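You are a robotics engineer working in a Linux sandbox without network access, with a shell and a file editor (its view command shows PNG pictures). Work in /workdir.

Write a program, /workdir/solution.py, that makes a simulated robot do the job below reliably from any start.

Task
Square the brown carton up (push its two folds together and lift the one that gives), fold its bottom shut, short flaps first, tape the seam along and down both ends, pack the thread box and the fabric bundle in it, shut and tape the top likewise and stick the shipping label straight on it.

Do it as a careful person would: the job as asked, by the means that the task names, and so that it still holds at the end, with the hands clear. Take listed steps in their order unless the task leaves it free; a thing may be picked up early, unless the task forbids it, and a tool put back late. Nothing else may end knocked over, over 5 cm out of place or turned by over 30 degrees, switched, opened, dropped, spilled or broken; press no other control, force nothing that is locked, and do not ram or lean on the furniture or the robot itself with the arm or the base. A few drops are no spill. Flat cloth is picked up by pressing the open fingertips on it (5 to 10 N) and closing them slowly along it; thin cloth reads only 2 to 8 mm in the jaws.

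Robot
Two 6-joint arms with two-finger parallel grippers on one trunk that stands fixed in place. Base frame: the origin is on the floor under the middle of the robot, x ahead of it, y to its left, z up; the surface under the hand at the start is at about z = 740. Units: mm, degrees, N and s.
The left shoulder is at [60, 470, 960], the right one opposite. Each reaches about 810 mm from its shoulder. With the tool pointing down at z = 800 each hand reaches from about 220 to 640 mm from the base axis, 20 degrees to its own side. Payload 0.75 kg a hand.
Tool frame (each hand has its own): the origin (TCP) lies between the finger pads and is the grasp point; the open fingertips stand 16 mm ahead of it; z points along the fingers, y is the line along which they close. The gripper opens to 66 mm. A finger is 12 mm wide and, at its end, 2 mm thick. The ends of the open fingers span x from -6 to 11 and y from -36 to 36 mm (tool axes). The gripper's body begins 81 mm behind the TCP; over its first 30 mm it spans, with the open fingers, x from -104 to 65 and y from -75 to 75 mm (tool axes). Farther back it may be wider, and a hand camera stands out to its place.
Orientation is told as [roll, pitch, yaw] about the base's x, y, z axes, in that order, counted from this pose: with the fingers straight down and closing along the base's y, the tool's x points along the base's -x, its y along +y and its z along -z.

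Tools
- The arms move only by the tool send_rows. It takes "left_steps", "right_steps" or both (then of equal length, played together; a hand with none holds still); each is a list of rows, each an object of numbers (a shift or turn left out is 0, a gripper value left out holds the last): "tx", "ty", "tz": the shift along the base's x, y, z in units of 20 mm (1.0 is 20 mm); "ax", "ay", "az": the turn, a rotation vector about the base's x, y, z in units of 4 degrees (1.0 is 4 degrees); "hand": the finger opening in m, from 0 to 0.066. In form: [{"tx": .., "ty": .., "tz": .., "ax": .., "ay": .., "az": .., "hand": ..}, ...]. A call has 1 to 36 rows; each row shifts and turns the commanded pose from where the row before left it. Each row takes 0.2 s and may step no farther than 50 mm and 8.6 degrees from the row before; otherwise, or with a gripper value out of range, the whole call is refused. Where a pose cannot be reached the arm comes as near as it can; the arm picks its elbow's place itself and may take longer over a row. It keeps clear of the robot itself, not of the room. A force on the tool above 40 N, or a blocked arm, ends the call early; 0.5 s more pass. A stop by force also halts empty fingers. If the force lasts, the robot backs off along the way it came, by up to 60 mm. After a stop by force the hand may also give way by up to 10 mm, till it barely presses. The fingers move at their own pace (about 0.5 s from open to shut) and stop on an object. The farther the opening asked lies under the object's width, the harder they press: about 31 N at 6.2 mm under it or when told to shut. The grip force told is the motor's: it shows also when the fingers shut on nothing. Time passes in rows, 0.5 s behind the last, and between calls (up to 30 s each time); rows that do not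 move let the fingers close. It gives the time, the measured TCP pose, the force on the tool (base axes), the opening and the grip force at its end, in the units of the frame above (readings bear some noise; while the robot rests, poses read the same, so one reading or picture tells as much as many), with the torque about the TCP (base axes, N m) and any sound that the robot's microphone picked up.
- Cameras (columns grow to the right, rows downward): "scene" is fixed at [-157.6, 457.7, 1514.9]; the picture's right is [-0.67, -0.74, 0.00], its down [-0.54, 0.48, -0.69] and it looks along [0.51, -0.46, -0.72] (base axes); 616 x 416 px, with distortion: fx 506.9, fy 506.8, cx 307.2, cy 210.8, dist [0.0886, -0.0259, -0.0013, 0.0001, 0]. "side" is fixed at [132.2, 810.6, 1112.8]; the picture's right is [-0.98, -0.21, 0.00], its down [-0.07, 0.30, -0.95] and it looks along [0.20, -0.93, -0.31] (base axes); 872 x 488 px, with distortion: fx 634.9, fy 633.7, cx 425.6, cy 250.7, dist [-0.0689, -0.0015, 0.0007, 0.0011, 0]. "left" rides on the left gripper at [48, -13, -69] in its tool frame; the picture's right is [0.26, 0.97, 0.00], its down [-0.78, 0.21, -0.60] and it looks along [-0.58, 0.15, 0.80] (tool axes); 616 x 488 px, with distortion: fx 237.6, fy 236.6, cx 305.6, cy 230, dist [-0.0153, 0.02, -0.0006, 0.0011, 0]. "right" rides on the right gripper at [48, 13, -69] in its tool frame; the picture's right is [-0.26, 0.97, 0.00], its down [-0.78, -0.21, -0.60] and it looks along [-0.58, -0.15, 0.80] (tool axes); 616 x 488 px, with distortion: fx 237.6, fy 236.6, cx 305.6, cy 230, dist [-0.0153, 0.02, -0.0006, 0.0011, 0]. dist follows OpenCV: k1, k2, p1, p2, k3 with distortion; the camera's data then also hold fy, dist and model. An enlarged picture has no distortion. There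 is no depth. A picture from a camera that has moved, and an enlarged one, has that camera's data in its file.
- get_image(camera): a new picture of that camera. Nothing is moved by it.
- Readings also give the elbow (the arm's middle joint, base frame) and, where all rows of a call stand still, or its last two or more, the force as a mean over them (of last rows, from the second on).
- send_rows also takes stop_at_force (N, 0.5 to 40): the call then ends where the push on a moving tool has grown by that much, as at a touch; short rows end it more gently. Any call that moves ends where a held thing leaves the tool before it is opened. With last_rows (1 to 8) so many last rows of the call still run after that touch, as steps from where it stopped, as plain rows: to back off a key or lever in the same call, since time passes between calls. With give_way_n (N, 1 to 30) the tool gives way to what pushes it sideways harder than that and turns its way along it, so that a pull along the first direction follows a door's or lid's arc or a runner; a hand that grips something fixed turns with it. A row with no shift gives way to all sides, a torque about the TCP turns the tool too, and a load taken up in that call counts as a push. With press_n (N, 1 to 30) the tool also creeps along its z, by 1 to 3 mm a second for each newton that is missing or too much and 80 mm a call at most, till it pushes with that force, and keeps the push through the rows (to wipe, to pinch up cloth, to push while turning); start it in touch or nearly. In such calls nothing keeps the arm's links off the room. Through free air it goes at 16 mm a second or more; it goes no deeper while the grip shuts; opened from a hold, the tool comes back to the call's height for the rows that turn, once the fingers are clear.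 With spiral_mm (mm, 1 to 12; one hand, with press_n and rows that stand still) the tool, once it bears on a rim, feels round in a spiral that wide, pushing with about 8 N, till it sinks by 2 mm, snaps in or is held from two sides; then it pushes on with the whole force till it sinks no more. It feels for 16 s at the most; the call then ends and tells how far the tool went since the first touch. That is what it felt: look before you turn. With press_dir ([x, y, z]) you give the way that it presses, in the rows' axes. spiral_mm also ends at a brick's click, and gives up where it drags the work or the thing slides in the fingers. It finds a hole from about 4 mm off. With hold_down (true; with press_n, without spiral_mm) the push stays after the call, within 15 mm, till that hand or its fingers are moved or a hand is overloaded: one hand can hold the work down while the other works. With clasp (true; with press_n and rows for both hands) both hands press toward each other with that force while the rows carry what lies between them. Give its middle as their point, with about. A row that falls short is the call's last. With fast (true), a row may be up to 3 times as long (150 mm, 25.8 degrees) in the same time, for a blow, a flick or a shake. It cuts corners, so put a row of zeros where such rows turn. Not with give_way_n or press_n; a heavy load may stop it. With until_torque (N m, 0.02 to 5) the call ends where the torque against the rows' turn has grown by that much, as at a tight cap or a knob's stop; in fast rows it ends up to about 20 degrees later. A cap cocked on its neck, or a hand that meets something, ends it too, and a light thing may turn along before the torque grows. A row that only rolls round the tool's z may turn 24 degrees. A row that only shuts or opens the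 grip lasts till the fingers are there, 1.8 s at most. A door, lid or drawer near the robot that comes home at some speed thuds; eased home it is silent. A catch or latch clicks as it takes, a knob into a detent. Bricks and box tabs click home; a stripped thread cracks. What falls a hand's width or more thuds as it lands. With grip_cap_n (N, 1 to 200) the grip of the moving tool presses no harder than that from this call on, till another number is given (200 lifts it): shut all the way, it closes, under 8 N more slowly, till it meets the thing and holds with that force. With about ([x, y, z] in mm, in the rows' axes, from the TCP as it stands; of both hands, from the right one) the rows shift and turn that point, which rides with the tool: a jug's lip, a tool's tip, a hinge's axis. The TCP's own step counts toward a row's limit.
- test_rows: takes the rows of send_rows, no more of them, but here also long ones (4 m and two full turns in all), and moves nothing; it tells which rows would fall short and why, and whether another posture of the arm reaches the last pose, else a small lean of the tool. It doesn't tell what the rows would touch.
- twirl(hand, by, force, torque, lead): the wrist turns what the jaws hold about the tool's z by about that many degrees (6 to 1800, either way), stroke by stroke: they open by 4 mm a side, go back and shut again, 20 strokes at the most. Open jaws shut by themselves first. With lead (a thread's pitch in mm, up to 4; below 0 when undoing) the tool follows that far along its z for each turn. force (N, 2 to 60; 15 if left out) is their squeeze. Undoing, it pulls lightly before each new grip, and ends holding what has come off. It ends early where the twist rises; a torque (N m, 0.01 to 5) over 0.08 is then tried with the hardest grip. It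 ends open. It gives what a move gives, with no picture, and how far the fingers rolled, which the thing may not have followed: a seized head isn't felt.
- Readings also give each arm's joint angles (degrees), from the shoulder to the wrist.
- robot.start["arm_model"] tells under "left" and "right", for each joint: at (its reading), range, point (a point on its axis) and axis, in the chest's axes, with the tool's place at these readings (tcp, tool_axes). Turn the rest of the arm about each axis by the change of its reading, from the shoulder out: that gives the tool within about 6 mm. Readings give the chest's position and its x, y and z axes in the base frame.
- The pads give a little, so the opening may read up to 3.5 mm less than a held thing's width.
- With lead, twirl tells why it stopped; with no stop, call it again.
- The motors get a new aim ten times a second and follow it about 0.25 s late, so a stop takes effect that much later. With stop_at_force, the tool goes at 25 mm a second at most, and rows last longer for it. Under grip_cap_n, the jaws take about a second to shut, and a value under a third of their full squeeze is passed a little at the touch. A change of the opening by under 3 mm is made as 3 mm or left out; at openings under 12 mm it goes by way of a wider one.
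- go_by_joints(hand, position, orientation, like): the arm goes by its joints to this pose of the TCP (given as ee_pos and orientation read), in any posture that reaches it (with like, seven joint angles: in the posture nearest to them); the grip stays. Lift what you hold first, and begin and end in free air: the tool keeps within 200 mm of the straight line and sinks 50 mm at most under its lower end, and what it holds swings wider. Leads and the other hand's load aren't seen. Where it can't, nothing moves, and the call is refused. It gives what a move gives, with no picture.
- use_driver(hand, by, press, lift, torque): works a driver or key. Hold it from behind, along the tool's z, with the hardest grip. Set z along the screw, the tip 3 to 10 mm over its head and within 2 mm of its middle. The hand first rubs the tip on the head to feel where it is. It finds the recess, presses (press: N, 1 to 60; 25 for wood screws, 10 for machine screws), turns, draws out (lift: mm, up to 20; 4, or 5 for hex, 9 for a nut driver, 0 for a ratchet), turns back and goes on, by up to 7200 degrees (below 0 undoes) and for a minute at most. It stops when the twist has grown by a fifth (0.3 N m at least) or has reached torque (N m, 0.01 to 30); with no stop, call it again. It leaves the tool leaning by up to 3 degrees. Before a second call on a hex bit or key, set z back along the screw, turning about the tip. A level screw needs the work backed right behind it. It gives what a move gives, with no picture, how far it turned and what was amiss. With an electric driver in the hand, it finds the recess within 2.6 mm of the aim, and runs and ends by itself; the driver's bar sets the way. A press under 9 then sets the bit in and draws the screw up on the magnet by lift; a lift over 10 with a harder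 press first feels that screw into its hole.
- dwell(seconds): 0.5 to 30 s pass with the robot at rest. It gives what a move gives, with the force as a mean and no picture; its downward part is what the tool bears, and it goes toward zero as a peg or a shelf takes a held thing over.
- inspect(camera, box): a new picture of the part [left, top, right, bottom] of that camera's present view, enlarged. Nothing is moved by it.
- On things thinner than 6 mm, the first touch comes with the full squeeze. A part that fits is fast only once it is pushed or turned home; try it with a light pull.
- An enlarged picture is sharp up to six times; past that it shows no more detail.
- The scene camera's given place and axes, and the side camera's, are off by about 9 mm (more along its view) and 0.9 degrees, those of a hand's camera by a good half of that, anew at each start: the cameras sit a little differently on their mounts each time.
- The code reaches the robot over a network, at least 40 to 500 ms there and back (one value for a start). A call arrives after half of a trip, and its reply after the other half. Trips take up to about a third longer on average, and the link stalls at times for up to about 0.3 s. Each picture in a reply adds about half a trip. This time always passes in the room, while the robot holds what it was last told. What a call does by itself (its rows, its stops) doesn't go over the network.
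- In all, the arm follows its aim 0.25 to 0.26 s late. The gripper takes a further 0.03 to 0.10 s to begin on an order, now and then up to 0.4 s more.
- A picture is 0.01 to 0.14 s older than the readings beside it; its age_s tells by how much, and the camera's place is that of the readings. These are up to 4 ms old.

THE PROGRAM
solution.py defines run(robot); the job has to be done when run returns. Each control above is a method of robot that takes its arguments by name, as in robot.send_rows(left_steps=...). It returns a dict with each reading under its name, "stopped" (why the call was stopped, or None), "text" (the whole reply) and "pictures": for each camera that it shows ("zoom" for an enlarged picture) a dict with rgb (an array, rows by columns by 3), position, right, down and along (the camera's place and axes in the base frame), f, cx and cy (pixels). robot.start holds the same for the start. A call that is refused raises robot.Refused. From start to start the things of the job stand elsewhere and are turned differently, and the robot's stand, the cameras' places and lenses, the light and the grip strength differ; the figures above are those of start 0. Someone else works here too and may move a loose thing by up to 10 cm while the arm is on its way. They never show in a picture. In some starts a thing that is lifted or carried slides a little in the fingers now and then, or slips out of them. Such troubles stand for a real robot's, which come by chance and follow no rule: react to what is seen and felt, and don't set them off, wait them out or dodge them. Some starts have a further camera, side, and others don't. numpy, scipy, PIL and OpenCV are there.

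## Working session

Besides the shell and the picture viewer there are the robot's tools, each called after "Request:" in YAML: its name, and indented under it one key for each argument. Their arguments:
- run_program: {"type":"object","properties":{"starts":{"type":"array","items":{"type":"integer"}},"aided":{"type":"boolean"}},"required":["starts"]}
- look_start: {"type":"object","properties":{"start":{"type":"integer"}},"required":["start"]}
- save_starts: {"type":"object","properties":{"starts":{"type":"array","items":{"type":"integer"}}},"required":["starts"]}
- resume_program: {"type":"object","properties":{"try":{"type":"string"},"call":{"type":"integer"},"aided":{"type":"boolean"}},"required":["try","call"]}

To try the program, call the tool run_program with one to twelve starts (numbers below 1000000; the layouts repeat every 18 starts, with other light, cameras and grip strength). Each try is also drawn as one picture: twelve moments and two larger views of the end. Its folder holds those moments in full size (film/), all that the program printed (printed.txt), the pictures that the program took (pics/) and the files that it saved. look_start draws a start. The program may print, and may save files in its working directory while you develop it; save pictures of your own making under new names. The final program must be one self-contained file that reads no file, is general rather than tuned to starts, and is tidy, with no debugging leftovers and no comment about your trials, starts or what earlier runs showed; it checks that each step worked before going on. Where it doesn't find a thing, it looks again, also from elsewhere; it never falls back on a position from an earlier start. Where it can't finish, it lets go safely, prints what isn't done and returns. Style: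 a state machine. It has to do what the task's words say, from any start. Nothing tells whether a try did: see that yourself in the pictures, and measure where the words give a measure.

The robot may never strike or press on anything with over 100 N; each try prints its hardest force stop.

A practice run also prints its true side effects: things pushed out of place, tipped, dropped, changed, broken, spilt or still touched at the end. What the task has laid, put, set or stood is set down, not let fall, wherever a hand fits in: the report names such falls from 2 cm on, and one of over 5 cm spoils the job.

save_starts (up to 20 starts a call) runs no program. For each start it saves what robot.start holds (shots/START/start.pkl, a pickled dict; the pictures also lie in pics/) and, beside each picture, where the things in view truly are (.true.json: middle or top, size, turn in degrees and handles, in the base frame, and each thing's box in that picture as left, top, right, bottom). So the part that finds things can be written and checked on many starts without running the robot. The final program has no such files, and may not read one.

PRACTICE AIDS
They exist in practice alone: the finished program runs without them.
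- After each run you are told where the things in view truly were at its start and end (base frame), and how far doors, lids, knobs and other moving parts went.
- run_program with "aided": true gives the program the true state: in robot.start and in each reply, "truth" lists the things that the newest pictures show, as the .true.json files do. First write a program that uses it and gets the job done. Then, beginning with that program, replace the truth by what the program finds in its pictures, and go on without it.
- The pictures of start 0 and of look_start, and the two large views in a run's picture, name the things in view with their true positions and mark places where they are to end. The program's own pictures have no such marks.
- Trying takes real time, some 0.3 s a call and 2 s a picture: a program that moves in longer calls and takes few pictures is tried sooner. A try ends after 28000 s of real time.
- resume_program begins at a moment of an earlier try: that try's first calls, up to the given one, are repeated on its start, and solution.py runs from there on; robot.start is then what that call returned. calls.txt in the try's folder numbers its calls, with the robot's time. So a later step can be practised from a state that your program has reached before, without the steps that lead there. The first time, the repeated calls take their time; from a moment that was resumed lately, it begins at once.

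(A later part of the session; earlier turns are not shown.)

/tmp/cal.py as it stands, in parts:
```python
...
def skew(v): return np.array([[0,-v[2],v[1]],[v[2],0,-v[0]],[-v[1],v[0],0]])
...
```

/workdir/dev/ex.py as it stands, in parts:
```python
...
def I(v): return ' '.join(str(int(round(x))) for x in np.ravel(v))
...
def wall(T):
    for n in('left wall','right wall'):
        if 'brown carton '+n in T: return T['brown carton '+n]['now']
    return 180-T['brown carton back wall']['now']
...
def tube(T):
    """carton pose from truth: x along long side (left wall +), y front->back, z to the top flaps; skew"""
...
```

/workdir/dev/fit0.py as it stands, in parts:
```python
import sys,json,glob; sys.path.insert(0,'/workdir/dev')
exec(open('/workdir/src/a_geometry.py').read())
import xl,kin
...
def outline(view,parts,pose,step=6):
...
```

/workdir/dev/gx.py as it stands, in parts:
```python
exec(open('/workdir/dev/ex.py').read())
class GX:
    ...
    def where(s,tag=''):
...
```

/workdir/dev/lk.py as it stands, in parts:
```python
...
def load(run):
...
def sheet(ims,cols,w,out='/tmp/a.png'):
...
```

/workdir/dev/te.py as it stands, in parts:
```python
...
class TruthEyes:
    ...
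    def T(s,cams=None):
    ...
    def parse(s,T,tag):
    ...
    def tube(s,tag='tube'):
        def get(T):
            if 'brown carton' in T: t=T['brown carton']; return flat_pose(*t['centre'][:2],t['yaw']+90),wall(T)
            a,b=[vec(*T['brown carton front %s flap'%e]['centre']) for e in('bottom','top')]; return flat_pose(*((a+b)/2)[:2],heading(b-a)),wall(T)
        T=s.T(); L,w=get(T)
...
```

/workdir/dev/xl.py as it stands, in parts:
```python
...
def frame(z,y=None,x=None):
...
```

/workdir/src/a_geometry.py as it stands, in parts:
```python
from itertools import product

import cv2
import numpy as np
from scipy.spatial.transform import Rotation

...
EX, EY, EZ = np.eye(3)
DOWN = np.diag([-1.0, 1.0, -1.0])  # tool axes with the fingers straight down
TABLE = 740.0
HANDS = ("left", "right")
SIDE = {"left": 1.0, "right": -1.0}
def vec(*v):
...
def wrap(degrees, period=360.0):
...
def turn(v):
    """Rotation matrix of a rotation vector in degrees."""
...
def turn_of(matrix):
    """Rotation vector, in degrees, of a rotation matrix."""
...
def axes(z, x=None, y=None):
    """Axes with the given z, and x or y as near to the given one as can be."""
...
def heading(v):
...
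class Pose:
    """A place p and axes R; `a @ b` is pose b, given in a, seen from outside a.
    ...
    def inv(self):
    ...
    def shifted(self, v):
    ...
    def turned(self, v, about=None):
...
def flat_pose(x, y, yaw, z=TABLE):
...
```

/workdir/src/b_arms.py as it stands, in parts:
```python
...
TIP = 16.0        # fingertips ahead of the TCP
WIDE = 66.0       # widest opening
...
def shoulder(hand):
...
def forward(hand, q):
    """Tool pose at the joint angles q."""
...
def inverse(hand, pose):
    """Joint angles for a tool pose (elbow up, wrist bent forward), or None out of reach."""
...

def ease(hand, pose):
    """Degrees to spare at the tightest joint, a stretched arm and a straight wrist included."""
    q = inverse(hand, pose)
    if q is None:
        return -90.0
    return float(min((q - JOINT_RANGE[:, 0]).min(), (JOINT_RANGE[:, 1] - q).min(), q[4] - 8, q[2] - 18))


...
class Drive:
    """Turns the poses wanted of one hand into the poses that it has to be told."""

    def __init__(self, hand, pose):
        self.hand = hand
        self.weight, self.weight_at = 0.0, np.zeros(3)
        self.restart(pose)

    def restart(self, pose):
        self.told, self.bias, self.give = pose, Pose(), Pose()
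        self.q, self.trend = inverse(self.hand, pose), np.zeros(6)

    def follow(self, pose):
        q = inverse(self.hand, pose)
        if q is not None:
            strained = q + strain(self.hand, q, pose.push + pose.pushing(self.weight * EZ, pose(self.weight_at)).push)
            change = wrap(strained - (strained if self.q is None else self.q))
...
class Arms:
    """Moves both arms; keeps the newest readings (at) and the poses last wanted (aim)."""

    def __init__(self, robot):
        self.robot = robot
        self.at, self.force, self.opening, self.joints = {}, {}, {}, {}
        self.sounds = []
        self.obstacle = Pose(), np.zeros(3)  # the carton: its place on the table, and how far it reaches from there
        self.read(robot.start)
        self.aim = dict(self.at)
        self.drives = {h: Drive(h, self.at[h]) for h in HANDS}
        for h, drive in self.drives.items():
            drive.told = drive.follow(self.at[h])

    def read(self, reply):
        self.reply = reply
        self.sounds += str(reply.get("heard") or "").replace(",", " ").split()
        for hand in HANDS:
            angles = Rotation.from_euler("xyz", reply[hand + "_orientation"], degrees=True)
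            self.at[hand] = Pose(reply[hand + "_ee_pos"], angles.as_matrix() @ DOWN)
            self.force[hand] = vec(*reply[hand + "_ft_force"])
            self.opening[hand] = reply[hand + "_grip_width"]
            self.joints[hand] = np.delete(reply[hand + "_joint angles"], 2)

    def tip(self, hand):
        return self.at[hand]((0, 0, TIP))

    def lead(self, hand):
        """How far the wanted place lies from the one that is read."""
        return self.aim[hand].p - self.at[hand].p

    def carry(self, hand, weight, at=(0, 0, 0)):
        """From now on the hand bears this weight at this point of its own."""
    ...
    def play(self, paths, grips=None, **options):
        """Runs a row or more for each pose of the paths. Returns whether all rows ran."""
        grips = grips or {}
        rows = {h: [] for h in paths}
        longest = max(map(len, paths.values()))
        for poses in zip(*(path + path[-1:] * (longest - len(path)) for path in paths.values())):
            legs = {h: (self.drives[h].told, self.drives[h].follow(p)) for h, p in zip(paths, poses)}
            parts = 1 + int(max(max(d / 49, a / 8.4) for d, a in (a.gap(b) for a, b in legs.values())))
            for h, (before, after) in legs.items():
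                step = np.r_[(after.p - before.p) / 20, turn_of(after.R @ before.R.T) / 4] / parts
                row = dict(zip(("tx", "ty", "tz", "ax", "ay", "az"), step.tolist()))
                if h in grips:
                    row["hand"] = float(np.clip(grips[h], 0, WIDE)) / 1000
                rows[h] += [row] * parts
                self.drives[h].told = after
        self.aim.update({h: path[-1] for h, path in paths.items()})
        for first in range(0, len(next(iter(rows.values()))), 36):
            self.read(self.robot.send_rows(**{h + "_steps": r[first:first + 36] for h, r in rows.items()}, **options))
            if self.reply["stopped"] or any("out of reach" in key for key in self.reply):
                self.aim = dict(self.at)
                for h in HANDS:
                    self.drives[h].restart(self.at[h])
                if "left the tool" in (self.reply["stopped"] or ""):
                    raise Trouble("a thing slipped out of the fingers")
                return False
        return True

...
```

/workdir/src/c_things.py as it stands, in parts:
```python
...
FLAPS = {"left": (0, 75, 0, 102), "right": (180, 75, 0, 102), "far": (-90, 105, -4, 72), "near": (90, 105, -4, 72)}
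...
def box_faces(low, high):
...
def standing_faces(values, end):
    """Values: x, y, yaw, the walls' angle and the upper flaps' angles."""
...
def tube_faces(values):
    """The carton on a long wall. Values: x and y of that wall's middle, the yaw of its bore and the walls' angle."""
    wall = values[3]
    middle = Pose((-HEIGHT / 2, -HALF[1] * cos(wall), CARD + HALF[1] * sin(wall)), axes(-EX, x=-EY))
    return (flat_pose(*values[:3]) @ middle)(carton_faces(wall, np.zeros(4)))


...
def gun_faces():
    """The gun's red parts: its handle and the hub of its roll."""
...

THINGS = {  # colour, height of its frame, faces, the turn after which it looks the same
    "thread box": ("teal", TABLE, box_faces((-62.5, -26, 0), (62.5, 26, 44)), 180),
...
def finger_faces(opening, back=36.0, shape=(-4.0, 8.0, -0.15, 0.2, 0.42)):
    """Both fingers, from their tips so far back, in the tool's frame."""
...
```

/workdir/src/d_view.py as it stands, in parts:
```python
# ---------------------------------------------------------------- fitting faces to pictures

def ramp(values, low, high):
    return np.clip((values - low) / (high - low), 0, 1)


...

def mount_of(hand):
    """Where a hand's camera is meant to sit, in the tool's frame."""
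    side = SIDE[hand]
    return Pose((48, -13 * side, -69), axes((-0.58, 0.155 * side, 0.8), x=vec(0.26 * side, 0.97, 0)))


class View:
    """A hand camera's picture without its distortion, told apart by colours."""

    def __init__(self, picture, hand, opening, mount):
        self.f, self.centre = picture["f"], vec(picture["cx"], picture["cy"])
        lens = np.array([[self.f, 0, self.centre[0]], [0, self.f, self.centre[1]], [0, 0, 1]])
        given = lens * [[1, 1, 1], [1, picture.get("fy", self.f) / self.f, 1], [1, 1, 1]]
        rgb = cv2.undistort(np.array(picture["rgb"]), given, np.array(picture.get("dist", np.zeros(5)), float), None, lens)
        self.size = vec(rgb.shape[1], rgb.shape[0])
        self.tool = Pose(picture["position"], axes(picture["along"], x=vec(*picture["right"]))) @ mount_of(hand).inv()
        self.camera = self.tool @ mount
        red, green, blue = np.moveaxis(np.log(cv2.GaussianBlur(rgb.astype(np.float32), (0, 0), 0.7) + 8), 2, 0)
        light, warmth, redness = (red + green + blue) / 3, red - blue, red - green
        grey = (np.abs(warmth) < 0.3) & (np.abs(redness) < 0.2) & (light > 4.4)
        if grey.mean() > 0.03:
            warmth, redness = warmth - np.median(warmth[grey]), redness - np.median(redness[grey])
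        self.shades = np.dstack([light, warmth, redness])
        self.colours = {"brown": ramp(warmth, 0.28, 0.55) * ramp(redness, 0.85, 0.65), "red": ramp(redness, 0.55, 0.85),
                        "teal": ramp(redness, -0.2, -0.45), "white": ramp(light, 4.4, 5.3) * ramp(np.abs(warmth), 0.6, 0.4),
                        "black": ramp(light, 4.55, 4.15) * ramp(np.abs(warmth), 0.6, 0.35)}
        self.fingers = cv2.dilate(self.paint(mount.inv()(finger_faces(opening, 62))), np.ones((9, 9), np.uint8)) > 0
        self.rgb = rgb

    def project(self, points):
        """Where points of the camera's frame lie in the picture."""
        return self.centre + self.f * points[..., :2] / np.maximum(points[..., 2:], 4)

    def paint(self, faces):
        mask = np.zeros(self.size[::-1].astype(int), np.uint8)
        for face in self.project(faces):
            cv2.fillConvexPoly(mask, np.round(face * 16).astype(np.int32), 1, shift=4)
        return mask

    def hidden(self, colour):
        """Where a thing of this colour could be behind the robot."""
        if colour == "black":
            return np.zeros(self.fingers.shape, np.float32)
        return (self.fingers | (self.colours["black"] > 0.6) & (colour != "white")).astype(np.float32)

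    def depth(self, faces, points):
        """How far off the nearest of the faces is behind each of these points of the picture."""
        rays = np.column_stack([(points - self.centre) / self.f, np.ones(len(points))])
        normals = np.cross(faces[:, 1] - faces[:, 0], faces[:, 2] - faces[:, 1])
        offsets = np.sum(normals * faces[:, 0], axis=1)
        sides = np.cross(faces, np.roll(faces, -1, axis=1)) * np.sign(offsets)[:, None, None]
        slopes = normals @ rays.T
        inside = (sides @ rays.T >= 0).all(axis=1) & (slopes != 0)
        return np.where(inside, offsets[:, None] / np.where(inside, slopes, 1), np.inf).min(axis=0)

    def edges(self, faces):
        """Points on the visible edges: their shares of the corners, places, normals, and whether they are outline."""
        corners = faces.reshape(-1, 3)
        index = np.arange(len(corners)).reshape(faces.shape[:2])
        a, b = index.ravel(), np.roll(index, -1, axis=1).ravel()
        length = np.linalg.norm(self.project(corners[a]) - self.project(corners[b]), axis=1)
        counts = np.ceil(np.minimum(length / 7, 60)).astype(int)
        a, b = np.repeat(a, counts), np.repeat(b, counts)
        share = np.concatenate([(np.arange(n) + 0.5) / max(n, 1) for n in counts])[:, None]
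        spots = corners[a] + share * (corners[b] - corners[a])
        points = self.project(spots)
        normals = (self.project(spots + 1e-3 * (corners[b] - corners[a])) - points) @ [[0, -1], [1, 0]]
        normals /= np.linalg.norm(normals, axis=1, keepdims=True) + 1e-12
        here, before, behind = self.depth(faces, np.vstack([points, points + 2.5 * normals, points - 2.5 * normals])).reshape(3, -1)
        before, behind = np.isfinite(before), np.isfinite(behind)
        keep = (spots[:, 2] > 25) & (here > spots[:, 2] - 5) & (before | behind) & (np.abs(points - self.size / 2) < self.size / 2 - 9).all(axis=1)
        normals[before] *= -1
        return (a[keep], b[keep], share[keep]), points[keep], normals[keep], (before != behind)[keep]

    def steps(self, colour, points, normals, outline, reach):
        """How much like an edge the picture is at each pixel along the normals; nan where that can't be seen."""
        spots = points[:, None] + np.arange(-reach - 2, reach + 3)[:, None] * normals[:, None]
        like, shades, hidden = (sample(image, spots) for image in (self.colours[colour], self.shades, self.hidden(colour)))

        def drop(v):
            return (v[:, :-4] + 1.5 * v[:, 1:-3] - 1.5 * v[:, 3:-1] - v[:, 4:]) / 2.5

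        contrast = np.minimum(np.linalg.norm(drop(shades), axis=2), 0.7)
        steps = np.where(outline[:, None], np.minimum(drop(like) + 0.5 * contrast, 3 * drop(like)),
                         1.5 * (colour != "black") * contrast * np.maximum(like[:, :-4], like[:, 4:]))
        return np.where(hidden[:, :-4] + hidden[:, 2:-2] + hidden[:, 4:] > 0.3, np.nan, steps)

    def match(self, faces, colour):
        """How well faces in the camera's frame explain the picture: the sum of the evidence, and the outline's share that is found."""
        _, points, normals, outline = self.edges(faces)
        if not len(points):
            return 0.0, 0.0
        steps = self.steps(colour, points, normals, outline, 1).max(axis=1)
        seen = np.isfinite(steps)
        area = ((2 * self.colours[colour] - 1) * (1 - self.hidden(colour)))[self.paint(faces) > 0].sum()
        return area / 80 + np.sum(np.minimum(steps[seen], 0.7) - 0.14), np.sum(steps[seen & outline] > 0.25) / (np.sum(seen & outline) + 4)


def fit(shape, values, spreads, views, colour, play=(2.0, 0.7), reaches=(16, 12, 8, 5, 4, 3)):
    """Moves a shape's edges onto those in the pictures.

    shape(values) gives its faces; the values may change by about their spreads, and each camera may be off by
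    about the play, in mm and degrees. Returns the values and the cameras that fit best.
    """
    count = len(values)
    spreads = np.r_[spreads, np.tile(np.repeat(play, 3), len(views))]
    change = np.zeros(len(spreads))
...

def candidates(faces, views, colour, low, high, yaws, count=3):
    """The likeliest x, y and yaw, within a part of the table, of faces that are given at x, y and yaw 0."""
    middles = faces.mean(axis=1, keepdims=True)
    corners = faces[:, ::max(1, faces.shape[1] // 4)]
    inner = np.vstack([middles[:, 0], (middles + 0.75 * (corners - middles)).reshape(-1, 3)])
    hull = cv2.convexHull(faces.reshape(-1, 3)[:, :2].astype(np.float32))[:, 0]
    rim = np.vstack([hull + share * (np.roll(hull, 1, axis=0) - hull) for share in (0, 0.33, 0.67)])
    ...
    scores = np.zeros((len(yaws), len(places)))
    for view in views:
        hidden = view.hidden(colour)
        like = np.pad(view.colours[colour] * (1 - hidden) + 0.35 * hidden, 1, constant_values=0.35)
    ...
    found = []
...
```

```bash
cd /workdir; python3 - <<'E'
s=open('src/d_view.py').read()
a=s.index('def mount_of'); b=s.index('        red, green, blue = np.moveaxis')
s=s[:a]+'''def mount_of(hand):
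    """Where a hand's camera is meant to sit, in the tool's frame."""
    side = SIDE[hand]
    return Pose((47.8, -13.4 * side, -68.5), axes((-0.577, 0.155 * side, 0.802), x=vec(0.259 * side, 0.966, 0)))


class Calibration:
    """What the pictures have told of each arm's errors, in degrees: six of its joints and three of its camera."""

    def __init__(self):
        blocks = []
        for hand in HANDS:
            q = inverse(hand, Pose((380, 150 * SIDE[hand], 850), DOWN))
            shifts = np.array([forward(hand, q + e[:6]).p - forward(hand, q).p for e in np.eye(9)]) / 5
            blocks.append(np.linalg.inv(np.diag(vec(1.3, 0.9, 0.8, 2.8, 1.5, 2.6, 0.4, 0.4, 0.4) ** -2) + shifts @ shifts.T))
        self.errors, self.prior = np.zeros(18), block_diag(*blocks)
        self.root = np.linalg.cholesky(self.prior)  # of the errors' covariance
        self.seats = {hand: [] for hand in HANDS}   # the camera's places as the fingertips have shown them

    def of(self, hand, change=0.0):
        return (self.errors + change).reshape(2, 9)[HANDS.index(hand)]

    def mount(self, hand, change=0.0):
        seat = np.median(self.seats[hand], axis=0) if self.seats[hand] else mount_of(hand).p
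        return Pose(seat, mount_of(hand).R).turned(self.of(hand, change)[6:], vec(0, 0, TIP))

    def camera(self, hand, read, q):
        """The camera's pose for these readings, and how it sways with what is not known yet."""
        here, *others = [read @ skew(hand, q, self.of(hand, change)[:6]) @ self.mount(hand, change)
                         for change in np.vstack([np.zeros(18), 0.01 * self.root.T])]
        return here, 100 * np.array([np.r_[off.p, turn_of(off.R)] for off in (here.inv() @ other for other in others)]).T

    def learn(self, change, covariance):
        self.errors = self.errors + self.root @ change
        self.root = np.linalg.cholesky(self.root @ covariance @ self.root.T + 0.003 * self.prior)


class View:
    """A hand camera's picture without its distortion, told apart by colours."""

    def __init__(self, picture, hand, opening, joints, calibration):
        self.f, self.centre = picture["f"], vec(picture["cx"], picture["cy"])
        lens = np.array([[self.f, 0, self.centre[0]], [0, self.f, self.centre[1]], [0, 0, 1]])
        given = lens * [[1, 1, 1], [1, picture.get("fy", self.f) / self.f, 1], [1, 1, 1]]
        rgb = cv2.undistort(np.array(picture["rgb"]), given, np.array(picture.get("dist", np.zeros(5)), float), None, lens)
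        self.size = vec(rgb.shape[1], rgb.shape[0])
        read = Pose(picture["position"], axes(picture["along"], x=vec(*picture["right"]))) @ mount_of(hand).inv()
        self.camera, self.sway = calibration.camera(hand, read, joints)
        self.mount, self.play = calibration.mount(hand), np.repeat((2.0, 0.45), 3)
'''+s[b:]
s=s.replace('''        self.fingers = cv2.dilate(self.paint(mount.inv()(finger_faces(opening, 62))), np.ones((9, 9), np.uint8)) > 0
        self.rgb = rgb
''','''        fingers = cv2.dilate(self.paint(self.mount.inv()(finger_faces(opening, 62))), np.ones((9, 9), np.uint8)) > 0
        robot = (fingers | (self.colours["black"] > 0.6)).astype(np.float32)
        self.hidden = {**dict.fromkeys(self.colours, robot), "white": fingers.astype(np.float32), "black": 0 * robot}
        self.rgb = rgb

    def from_hand(self, mount, play):
        """The same picture for things that ride with the hand, given in the tool's frame."""
        view = copy(self)
        view.camera, view.sway, view.play = mount, 0 * self.sway, np.repeat(play, 3)
        return view
''')
a=s.index('    def hidden(self, colour):'); b=s.index('    def depth(')
s=s[:a]+s[b:]
s=s.replace('self.hidden(colour)','self.hidden[colour]').replace('view.hidden(colour)','view.hidden[colour]')
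s=s.replace("normals[before] *= -1\n        return (a[keep], b[keep], share[keep]), points[keep], normals[keep], (before != behind)[keep]",
"normals[before] *= -1\n        return (a[keep], b[keep], share[keep]), points[keep], normals[keep], (before != behind)[keep]")
s=s.replace("spots = points[:, None] + np.arange(-reach - 2, reach + 3)[:, None] * normals[:, None]",
"spots = points[:, None] + (np.arange(-reach - 2, reach + 3) - BLUR * outline[:, None])[..., None] * normals[:, None]")
s=s.replace("def ramp(values","BLUR = 0.7  # pixels by which a thing's colour ends short of its outline\n\n\ndef ramp(values")
a=s.index('def fit('); b=s.index('def candidates(')
s=s[:a]+'''class Fit:
    """A shape with its edges moved onto those in the views, and the cameras as they fit best.

    The shape's values may change by about its spreads; an edge is looked for within each of the reaches in turn.
    """

    def __init__(self, shape, values, views, reaches=(22, 16, 12, 8, 5, 4, 3), after=None):
        self.shape, self.views = shape, views
        count, plays = len(values), block_diag(*(np.diag(view.play) for view in views))
        sways = [np.hstack([view.sway, play]) for view, play in zip(views, np.split(plays, len(views)))]
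        self.change = np.r_[np.zeros(count), after.change[count:] if after else np.zeros(sways[0].shape[1])]
        self.covariance = np.eye(len(self.change))
        for reach in (*reaches, None):
            self.values = values + self.change[:count] * shape.spreads
            offs = [sway @ self.change[count:] for sway in sways]
            self.cameras = [view.camera @ Pose(off[:3], turn(off[3:])) for view, off in zip(views, offs)]
            if reach:
                self.improve(sways, reach)
        self.evidence, self.found = self.judge(self.values)

    def improve(self, sways, reach):
        count = len(self.values)
        trials = np.array([self.shape.faces(self.values + step * self.shape.spreads) for step in 1e-3 * np.eye(count + 1, count, -1)])
        slopes, misses, weights = [np.zeros((0, len(self.change)))], [[]], [[]]
        for view, camera, sway in zip(self.views, self.cameras, sways):
            local = camera.inv()(trials)
            local = np.vstack([local, [Pose(e[:3], turn(e[3:])).inv()(local[0]) for e in 1e-3 * np.eye(6)]])
            (a, b, share), points, normals, outline = view.edges(local[0])
            if not len(points):
                continue
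            steps = np.nan_to_num(view.steps(self.shape.colour, points, normals, outline, reach + 1))
            inner = steps[:, 1:-1]
            peaks = np.where((inner >= steps[:, :-2]) & (inner >= steps[:, 2:]), inner, 0)
            best = np.argmax(np.minimum(peaks, 0.6) * (1 - 0.6 * np.abs(np.arange(-reach, reach + 1)) / reach), axis=1)
            rows = np.arange(len(best))
            before, peak, behind = (steps[rows, best + i] for i in range(3))
            corners = local.reshape(len(local), -1, 3)
            spots = view.project(corners[1:, a] + share * (corners[1:, b] - corners[1:, a]))
            moved = 1e3 * np.sum((spots - points) * normals, axis=2).T
            slopes.append(np.hstack([moved[:, :count], moved[:, count:] @ sway]))
            misses.append(best - reach + np.clip(0.5 * (before - behind) / np.minimum(before - 2 * peak + behind, -1e-3), -0.5, 0.5))
            weights.append(ramp(peaks[rows, best], 0.1, 0.4) * np.where(outline, 0.12, 0.05 if reach < 10 else 0.01))
        slopes, misses, weights, step = np.vstack(slopes), np.concatenate(misses), np.concatenate(weights), 0 * self.change
        for scale in (reach, reach / 2, reach / 3, reach / 4):
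            weighted = slopes.T * weights / (1 + ((misses - slopes @ step) / scale) ** 2)
            self.covariance = np.linalg.inv(weighted @ slopes + np.eye(len(step)))
            step = self.covariance @ (weighted @ misses - self.change)
        self.change = self.change + step

    def judge(self, values):
        """The evidence for these values in all views, and the share of the outline that is found."""
        faces = self.shape.faces(values)
        evidence, found, sought = np.sum([view.match(camera.inv()(faces), self.shape.colour)
                                          for view, camera in zip(self.views, self.cameras)], axis=0)
        return evidence, found / (sought + 5)

    def refined(self):
        """Tries each of the shape's hinges at all its angles, and fits again."""
        values = self.values
        for index, angles in self.shape.hinges.items():
            trials = [values] + [np.r_[values[:index], angle, values[index + 1:]] for angle in angles]
            values = max(trials, key=lambda trial: self.judge(trial)[0])
        return max(self, Fit(self.shape, values, self.views, (12, 8, 5, 4, 3), self), key=lambda fit: fit.evidence)


'''+s[b:]
s=s.replace("            return 0.0, 0.0\n","            return 0.0, 0, 0\n")
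s=s.replace("np.sum(steps[seen & outline] > 0.25) / (np.sum(seen & outline) + 4)","np.sum(steps[seen & outline] > 0.25), np.sum(seen & outline)")
s=s.replace("the sum of the evidence, and the outline's share that is found.","the evidence, and the outline's points found and sought.")
open('src/d_view.py','w').write(s)

s=open('src/a_geometry.py').read()
s=s.replace("from itertools import product\n","from collections import Counter, namedtuple\nfrom copy import copy\nfrom itertools import product\n").replace("from scipy.spatial","from scipy.linalg import block_diag\nfrom scipy.spatial")
open('src/a_geometry.py','w').write(s)

s=open('src/b_arms.py').read()
s=s.replace('''def ease(hand, pose):''','''def skew(hand, q, offsets):
    """Where the tool is, seen from where it is read, if the joints truly stand by these offsets beyond q."""
    return forward(hand, q).inv() @ forward(hand, q + offsets)


def ease(hand, pose):''')
s=s.replace('''        self.weight, self.weight_at = 0.0, np.zeros(3)
        self.restart(pose)

    def restart(self, pose):
        self.told, self.bias, self.give = pose, Pose(), Pose()
        self.q, self.trend = inverse(self.hand, pose), np.zeros(6)

    def follow(self, pose):
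        q = inverse(self.hand, pose)
        if q is not None:
''','''        self.weight, self.weight_at, self.offsets = 0.0, np.zeros(3), np.zeros(6)
        self.restart(reading)

    def restart(self, reading):
        self.told, self.bias, self.give = reading, Pose(), Pose()
        self.q, self.trend = inverse(self.hand, reading), np.zeros(6)

    def follow(self, pose):
        q = inverse(self.hand, pose)
        if q is not None:
            q = q - self.offsets
''').replace("    def __init__(self, hand, pose):\n        self.hand = hand","    def __init__(self, hand, reading):\n        self.hand = hand")
s=s.replace('''    """Moves both arms; keeps the newest readings (at) and the poses last wanted (aim)."""''','''    """Moves both arms; keeps where the hands are (at) and the poses last wanted (aim)."""''')
s=s.replace('''        self.at, self.force, self.opening, self.joints = {}, {}, {}, {}
''','''        self.reading, self.at, self.force, self.opening, self.joints = {}, {}, {}, {}, {}
        self.drives = {h: Drive(h, Pose(shoulder(h) + 500 * EX)) for h in HANDS}
''').replace('''        self.read(robot.start)
        self.aim = dict(self.at)
        self.drives = {h: Drive(h, self.at[h]) for h in HANDS}
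        for h, drive in self.drives.items():
            drive.told = drive.follow(self.at[h])
''','''        self.read(robot.start)
        self.aim = dict(self.at)
        for h, drive in self.drives.items():
            drive.restart(self.reading[h])
            drive.told = drive.follow(self.at[h])
''').replace('''            self.at[hand] = Pose(reply[hand + "_ee_pos"], angles.as_matrix() @ DOWN)
''','''            self.reading[hand] = Pose(reply[hand + "_ee_pos"], angles.as_matrix() @ DOWN)
''').replace('''            self.joints[hand] = np.delete(reply[hand + "_joint angles"], 2)
''','''            self.joints[hand] = np.delete(reply[hand + "_joint angles"], 2)
            self.at[hand] = self.reading[hand] @ skew(hand, self.joints[hand], self.drives[hand].offsets)

    def correct(self, hand, offsets):
        """From now on the joints are taken to stand by these offsets beyond their readings. Nothing moves."""
        drive, aim = self.drives[hand], self.aim[hand]
        change = skew(hand, self.joints[hand] + drive.offsets, offsets - drive.offsets)
        drive.offsets, self.at[hand] = offsets, self.at[hand] @ change
        self.aim[hand] = Pose((aim @ change).p, aim.R @ change.R, aim.push)
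''').replace("self.drives[h].restart(self.at[h])","self.drives[h].restart(self.reading[h])")
s=s.replace('''    def __init__(self, hand, reading):
        self.hand = hand
        self.weight, self.weight_at, self.offsets = 0.0, np.zeros(3), np.zeros(6)
        self.restart(reading)
''','''    def __init__(self, hand):
        self.hand = hand
        self.weight, self.weight_at, self.offsets = 0.0, np.zeros(3), np.zeros(6)
        self.told = self.bias = self.give = self.q = self.trend = None
''').replace("Drive(h, Pose(shoulder(h) + 500 * EX))","Drive(h)")
open('src/b_arms.py','w').write(s)

s=open('src/c_things.py').read()
a=s.index('THINGS = {')
s=s[:a]+'''def finger_faces(opening, back=36.0):
    """Both fingers, from their tips so far back, in the tool's frame."""
    tip = [(x, y, TIP) for x in (-3.3, 7.4) for y in (0, 2)]
    base = [(x, y, TIP - back) for x in (-3.3 - 0.16 * back, 7.4 + 0.25 * back) for y in (0, 2 + 0.35 * back)]
    finger = (np.array(base + tip) + (0, opening / 2, 0))[[[0, 1, 5, 4], [2, 3, 7, 6], [0, 2, 6, 4], [1, 3, 7, 5]]]
    return np.vstack([finger, finger * (1, -1, 1)])


# A shape: its faces for given values (x, y and yaw first), its colour, how far a good guess of the values is off,
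# the turn after which it looks the same, the usual sets of its further values, and the angles that its hinges can have.
Shape = namedtuple("Shape", "faces colour spreads period usual hinges", defaults=(180, [()], {}))


def rigid(faces, height, colour, period=180):
    return Shape(lambda values: flat_pose(*values, height)(faces), colour, vec(20, 20, 10), period)


def standing(end):
    usual = [(90, 0, 0, 0, 0), (90, -20, -32, 0, 0), (90, -20, -32, 76, 76), (90, 53, 53, 80, 80), (90, 90, 90, 90, 90)]
    return Shape(lambda values: standing_faces(values, end), "brown", vec(20, 20, 10, 2, 12, 12, 12, 12), 180, usual,
                 dict.fromkeys(range(4, 8), range(-42, 91, 6)))


LABEL_HEIGHT, GUN_HEIGHT = TABLE + 75, TABLE + 29
STANCES = {
    "lying": Shape(tube_faces, "brown", vec(20, 20, 10, 12), 360, [(0,), (22,), (55,), (88,)], {3: range(0, 101, 10)}),
    "bottom": standing("bottom"),
    "tipped": Shape(tipped_faces, "brown", vec(20, 20, 10, 3, 3, 3, 3), 360, [(0, 0, 0, 0)]),
    "top": standing("top")}
THINGS = {
    "thread box": rigid(box_faces((-62.5, -26, 0), (62.5, 26, 44)), TABLE, "teal"),
    "fabric bundle": rigid(np.vstack([box_faces((x, -27, 31), (x + 46, 27, 38)) for x in (-65, 19)]), TABLE, "red"),
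    "tape gun": rigid(gun_faces(), GUN_HEIGHT, "red", 360),
    "label": rigid(box_faces((-57, -38, 0), (57, 38, 0))[4:], LABEL_HEIGHT, "white")}
'''
open('src/c_things.py','w').write(s)
E
cat > src/e_eyes.py <<'E'
# ---------------------------------------------------------------- looking

def search(shapes, views, low, high, yaws):
    """The best fit of any of the shapes within a part of the table."""
    fits = []
    for shape in shapes:
        for usual in shape.usual:
            turns = np.array([yaw for yaw in yaws if abs(yaw) <= shape.period / 2])
            for place in candidates(shape.faces(np.r_[0, 0, 0, usual]), views, shape.colour, low, high, turns, 1 if usual else 4):
                fits.append(Fit(shape, np.r_[place, usual], views))
    return max((fit.refined() for fit in sorted(fits, key=lambda fit: -fit.evidence)[:2]), key=lambda fit: fit.evidence)


class Eyes:
    """Finds things with the hands' cameras, and learns the arms' errors from each find."""

    def __init__(self, robot, arms):
        self.robot, self.arms, self.calibration = robot, arms, Calibration()

    def view(self, hand):
        picture = self.robot.get_image(camera=hand)["pictures"][hand]
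        opening, seats = self.arms.opening[hand], self.calibration.seats[hand]
        if opening > WIDE - 2 and len(seats) < 5:
            view = View(picture, hand, opening, self.arms.joints[hand], self.calibration)
            fingers = Shape(lambda _: finger_faces(opening), "black", np.zeros(0))
            fits = [Fit(fingers, np.zeros(0), [view.from_hand(mount_of(hand).shifted(shift), (6, 0.01))])
                    for shift in np.vstack([np.zeros(3), 7 * np.eye(3), -7 * np.eye(3)])]
            best = max(fits, key=lambda fit: fit.evidence)
            if best.found > 0.6:
                seats.append(best.cameras[0].p)
        return View(picture, hand, opening, self.arms.joints[hand], self.calibration)

    def learn(self, fit):
        errors = slice(len(fit.values), len(fit.values) + 18)
        self.calibration.learn(fit.change[errors], fit.covariance[errors, errors])
        for hand in HANDS:
            self.arms.correct(hand, self.calibration.of(hand)[:6])
E
cat > dev/vz.py <<'E'
"""offline vision helpers"""
exec(open('/workdir/dev/ex.py').read())
from lk import load,sheet
def draw(view,faces,camera=None,col=(0,255,0),im=None,text=''):
    im=view.rgb.copy() if im is None else im
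    _,p,n,o=view.edges((camera or view.camera).inv()(faces))
    for q,k in zip(p,o): cv2.circle(im,tuple(np.round(q*16).astype(int)),14,col if k else tuple(min(255,c+110) for c in col),-1,cv2.LINE_AA,4)
    if text: cv2.putText(im,text,(5,20),0,0.6,(255,255,0),2)
    return im
def drawfit(f,text=''): return [draw(v,f.shape.faces(f.values),c,text=text) for v,c in zip(f.views,f.cameras)]
def startpic(s): return pickle.load(open(f'/workdir/shots/{s}/start.pkl','rb'))
RUNS=sorted(os.path.basename(os.path.dirname(f)) for f in glob.glob('/workdir/runs/*/looks.pkl'))
class Replay:
    """Eyes on stored looks"""
    def __init__(s): s.opening={}; s.joints={}; s.eyes=Eyes(s,s)
    def get_image(s,camera): return {'pictures':s.e['pics']}
    def correct(s,*a): pass
    def views(s,e,hands=None):
        s.e=e; s.opening=e['opening']
        s.joints=e.get('joints') or {h:inverse(h,Pose(*e['at'][h])) for h in HANDS}
        return [s.eyes.view(h) for h in hands or e['pics']]
def true_tube(T):
    if 'brown carton' in T: t=T['brown carton']; return vec(*t['centre'][:2],t['yaw']+90,wall(T))
    a,b=[vec(*T['brown carton front %s flap'%e]['centre']) for e in('bottom','top')]; return vec(*((a+b)/2)[:2],heading(b-a),wall(T))
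def true_box(T):
    B=tube(T); end='top' if B.R[2,2]>0 else 'bottom'; H,ang=TruthEyes.parse(None,T,None)
    w=wall(T); return vec(*H.p[:2],H.yaw,w,*[ang[k] for k in FLAPS]),end,np.degrees(np.arccos(abs(B.R[2,2])))
E
cat > /tmp/g2.py <<'E'
exec(open('/workdir/dev/vz.py').read())
from collections import defaultdict
RR=defaultdict(list); ims=[]
for r in RUNS[int(sys.argv[1])::int(sys.argv[2])]:
    P=Replay(); first=True
    for i,e in enumerate(load(r)):
        if e['tag'] not in('tube','carton'): continue
        V=P.views(e); t=time.time()
        try: tv=true_tube(e['truth']) if e['tag']=='tube' else true_box(e['truth'])[0]
        except Exception: continue
        f=search([STANCES['lying' if e['tag']=='tube' else 'bottom']],V,(280,-200),(560,200),range(-90,91,10) if first else range(-40,41,10))
        d=f.values-tv; RR[e['tag'],first].append(np.r_[d,f.found,time.time()-t]); first=False
        if f.found>0.6: P.eyes.learn(f)
        if np.abs(d[:2]).max()>10 or abs(d[2])>3 or np.abs(d[3:]).max()>6 or f.found<0.7: print(r,i,I(tv),'err',I(d),'%.2f'%f.found); ims+=drawfit(f,f'{r} {i}')
for k in sorted(RR): print(k,len(RR[k]),np.mean(RR[k],0),np.std(RR[k],0))
if ims: sheet(ims[:12],4,480)
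E
time python3 /tmp/g2.py 0 1
```

```text
072_start11 0 478 29 -83 2 err -143 -27 180 -4 0.96
072_start68 5 427 15 1 23 err 11 2 1 0 0.95
076_start29 0 478 29 -83 2 err 13 -10 -2 0 0.90
076_start29 4 374 37 -4 2 err 14 -8 -1 0 0.83
076_start29 6 375 20 -1 2 err 14 -6 -1 0 0.86
076_start29 7 376 41 0 2 err 14 -6 -1 0 0.87
076_start29 9 374 22 1 2 err 15 -6 -1 0 0.87
076_start29 10 372 41 2 2 err 15 -5 -1 0 0.85
076_start29 12 374 19 1 2 err 15 -6 -1 0 0.86
076_start29 13 373 40 2 2 err 15 -5 -1 0 0.84
078_start16 8 387 13 -91 92 0 1 -11 -6 err 19 -11 98 -5 -11 -15 32 20 0.49
078_start16 12 422 16 -7 88 90 -8 90 90 err 3 -2 1 0 -47 1 -7 -10 0.86
078_start32 9 391 -2 -88 87 0 0 -4 -7 err 25 0 100 0 -1 -36 29 13 0.46
078_start32 13 408 -51 -19 90 90 88 90 90 err 6 3 1 -1 -41 -2 -7 -8 0.95
078_start5 8 376 -9 -91 91 0 0 -8 -8 err 15 13 84 -1 -13 9 31 20 0.46
078_start9 8 348 1 -88 85 0 0 -3 -5 err 23 -25 91 9 -44 40 28 18 0.41
079_start1 10 382 8 -91 91 0 0 -9 -6 err 20 -12 96 -4 -25 -17 35 13 0.45
079_start1 14 424 -5 -5 91 90 6 90 90 err 4 -4 0 -1 -46 0 -8 -106 0.87
079_start1 17 446 -55 -18 92 90 88 90 90 err 1 -7 1 -2 -3 -2 -9 -7 0.81
079_start1 20 415 -66 -31 87 90 90 90 90 err 3 -6 0 0 -39 -5 -61 -77 0.83
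079_start11 0 478 29 -83 2 err -144 -27 179 -4 0.96
079_start11 18 333 -34 23 85 err 12 -19 1 7 0.65
079_start13 8 377 0 -90 83 -1 0 -9 -6 err 20 -16 90 8 -31 -13 34 16 0.44
079_start13 12 399 -54 -22 92 87 90 90 90 err 1 -3 0 -1 4 -1 3 -89 0.95
079_start6 11 384 -5 -91 89 0 0 -7 -12 err 24 -13 92 1 -10 -16 38 14 0.42
079_start6 13 388 -56 -22 85 -26 -30 -7 -12 err -14 17 11 6 12 6 -12 33 0.33
079_start6 15 386 -10 6 90 90 12 90 90 err 1 5 -1 0 -2 -1 -45 -8 0.90
079_start7 10 385 -1 -90 88 0 0 -7 -7 err 21 -4 88 3 -28 -23 33 16 0.43
079_start7 14 410 -51 -19 92 90 88 90 90 err 3 -2 0 -1 -40 -2 -9 -7 0.93
('carton', False) 39 [  5.9  -1.9  19.3   0.4 -10.   -1.9   2.   -4.3   0.8   1.1] [ 8.5  7.  37.4  2.6 16.1 10.6 19.5 26.8  0.2  0.3]
('tube', False) 96 [ 5.7 -1.3 -0.1 -0.1  0.9  0.6] [3.5 3.2 0.8 0.8 0.  0. ]
('tube', True) 21 [-8.9 -3.2 16.7 -0.6  1.   0.9] [43.9  8.1 52.8  1.1  0.   0. ]
real	2m26.575s
user	2m49.868s
sys	0m2.563s
```

```bash
cd /workdir; sed -i 's/(here > spots\[:, 2\] - 5)/(here > spots[:, 2] - 3)/' src/d_view.py; python3 - <<'E'
s=open('/workdir/src/e_eyes.py').read()
s=s.replace("turns = np.array([yaw for yaw in yaws if abs(yaw) <= shape.period / 2])","turns = np.unique(wrap(np.array(yaws) + 45, shape.period) - 45)")
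open('/workdir/src/e_eyes.py','w').write(s)
s=open('/tmp/g2.py').read()
s=s.replace("range(-90,91,10) if first else range(-40,41,10))","range(-180,180,10) if first or e['tag']=='carton' else range(-40,41,10))").replace("if e['tag'] not in('tube','carton'): continue","if e['tag'] not in('tube','carton') or e['tag']=='tube' and i>4: continue")
s=s.replace("; ims+=drawfit(f,f'{r} {i}')","; ims+=drawfit(f,f'{r} {i}') if e['tag']=='carton' else []")
s=s.replace("np.abs(d[:2]).max()>10","np.abs(d[:2]).max()>16")
open('/tmp/g2.py','w').write(s)
E
export OMP_NUM_THREADS=1; time python3 /tmp/g2.py 0 1
```

```text
072_start100 0 445 10 0 2 err 7 -148 -179 -6 0.98
072_start11 0 478 29 -83 2 err -143 -27 180 -4 0.97
072_start81 0 390 3 -21 2 err -60 -143 -180 -6 0.97
076_start16 0 395 10 0 2 err 4 -153 -180 -6 0.97
076_start32 0 379 52 15 2 err 43 -144 -179 -6 0.98
076_start5 0 397 39 16 2 err 38 -144 -180 -5 0.96
078_start16 0 395 10 0 2 err 4 -153 -179 -6 0.97
078_start16 12 422 16 -7 88 90 -8 90 90 err 3 -3 1 0 -3 1 -50 -10 0.82
078_start32 0 379 52 15 2 err 43 -144 -178 -6 0.98
078_start32 13 408 -51 -19 90 90 88 90 90 err 6 2 1 -1 -41 -2 -7 -8 0.93
078_start9 12 396 -52 -16 89 90 -37 90 92 err 1 -3 1 -1 -44 10 -5 -1 0.80
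079_start1 12 402 -44 -21 83 -25 -34 -9 -6 err -2 -4 0 1 15 4 -2 2 0.85
079_start1 14 424 -5 -5 91 90 6 90 90 err 1 -4 0 -1 -2 0 -7 -8 0.89
079_start1 20 415 -66 -31 87 90 90 90 90 err 1 -5 1 0 -39 -5 -61 -77 0.83
079_start11 0 478 29 -83 2 err -143 -27 180 -4 0.97
079_start13 0 445 40 0 2 err -4 -153 -181 -6 0.98
079_start13 10 398 -47 -23 82 -20 -33 -9 -6 err -2 -4 -1 1 12 2 0 1 0.84
079_start13 12 399 -54 -22 92 87 90 90 90 err 1 -2 0 -1 -1 0 -53 -68 0.92
079_start6 15 386 -10 6 90 90 12 90 90 err 3 -1 -1 -1 -2 0 -7 -2 0.90
079_start7 12 396 -49 -22 84 -26 -33 -7 -7 err -10 3 0 10 -1 2 -7 18 0.61
079_start7 14 410 -51 -19 92 90 88 90 90 err 3 -2 0 -1 -40 -3 -9 -7 0.92
('carton', False) 39 [ 2.2 -1.8  0.1  0.2 -4.2 -0.1 -5.7 -4.2  0.9  1.5] [ 3.3  2.1  0.8  1.8 12.9  2.4 14.4 16.4  0.1  0.4]
('tube', False) 27 [ 4.8 -1.  -0.1 -0.5  1.   0.7] [3.6 3.  0.8 0.6 0.  0.1]
('tube', True) 21 [ -7.2 -59.8 -51.6  -2.8   1.    1.6] [ 48.4  69.4 112.7   2.8   0.    0.1]
real	2m9.890s
user	2m12.195s
sys	0m1.993s
```

View /tmp/a.png

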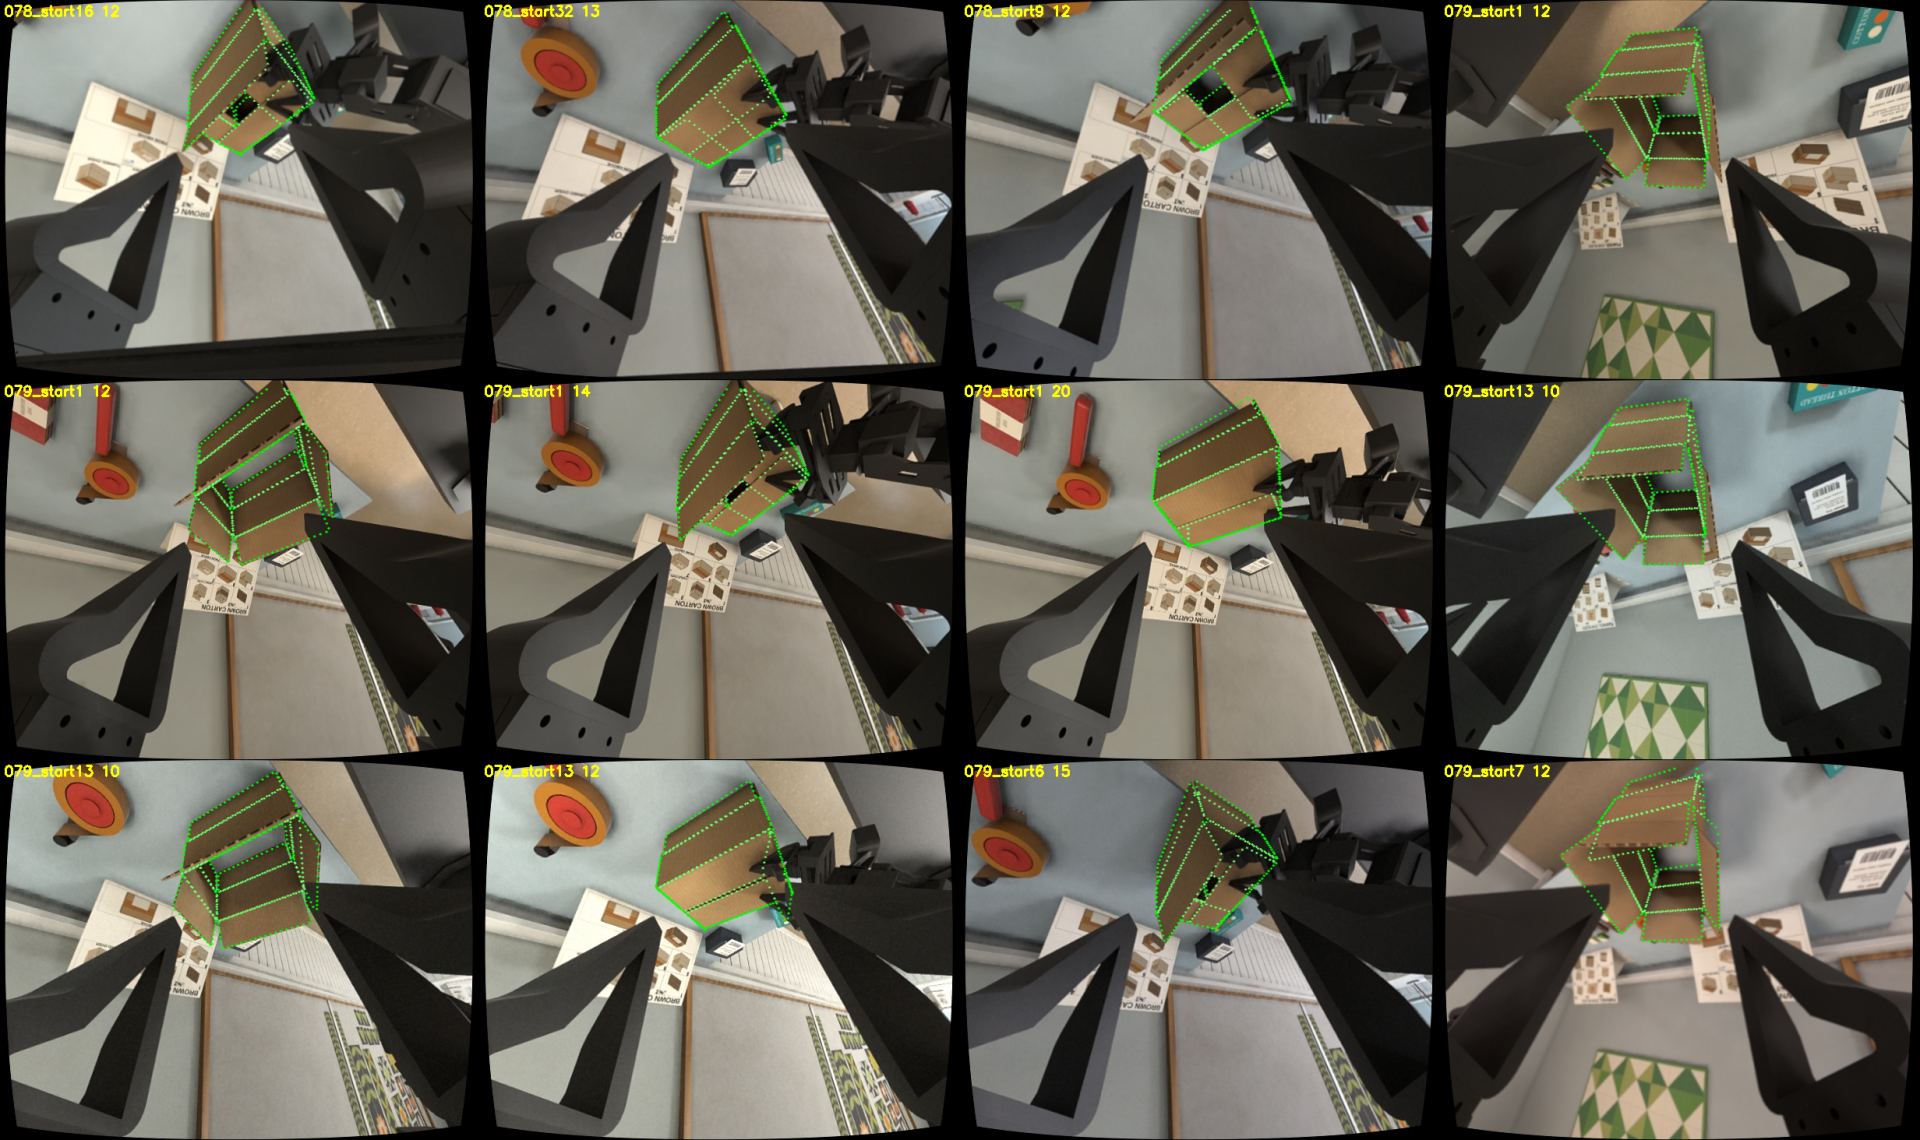

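```bash
cd /workdir; sed -i 's/^    wall = values\[3\]$/    wall = max(values[3], 0)/' src/c_things.py; cat > /tmp/g3.py <<'E'
exec(open('/workdir/dev/vz.py').read())
ims=[]
for r,i in (('079_start7',12),('079_start6',13)):
    P=Replay(); e=load(r)[i]
    for v in P.views(e):
        c=v.colours; ims+=[v.rgb,(255*np.dstack([np.maximum(c['brown'],c['red']),0.7*c['brown']+c['teal']*0.9,0.6*v.hidden['brown']])).astype(np.uint8)]
        b=c['brown']>0.9; print(np.percentile(v.shades[b],(10,50,90),axis=0).round(2).tolist())
sheet(ims,4,480)
E
python3 /tmp/g3.py
```

```text
[[3.75, 0.53, 0.23], [4.07, 0.58, 0.26], [4.68, 0.64, 0.29]]
[[3.92, 0.54, 0.22], [4.12, 0.57, 0.23], [4.55, 0.81, 0.38]]
[[3.44, 0.53, 0.23], [3.98, 0.6, 0.27], [4.54, 0.7, 0.32]]
[[3.75, 0.53, 0.2], [3.94, 0.56, 0.22], [4.38, 1.01, 0.42]]
```

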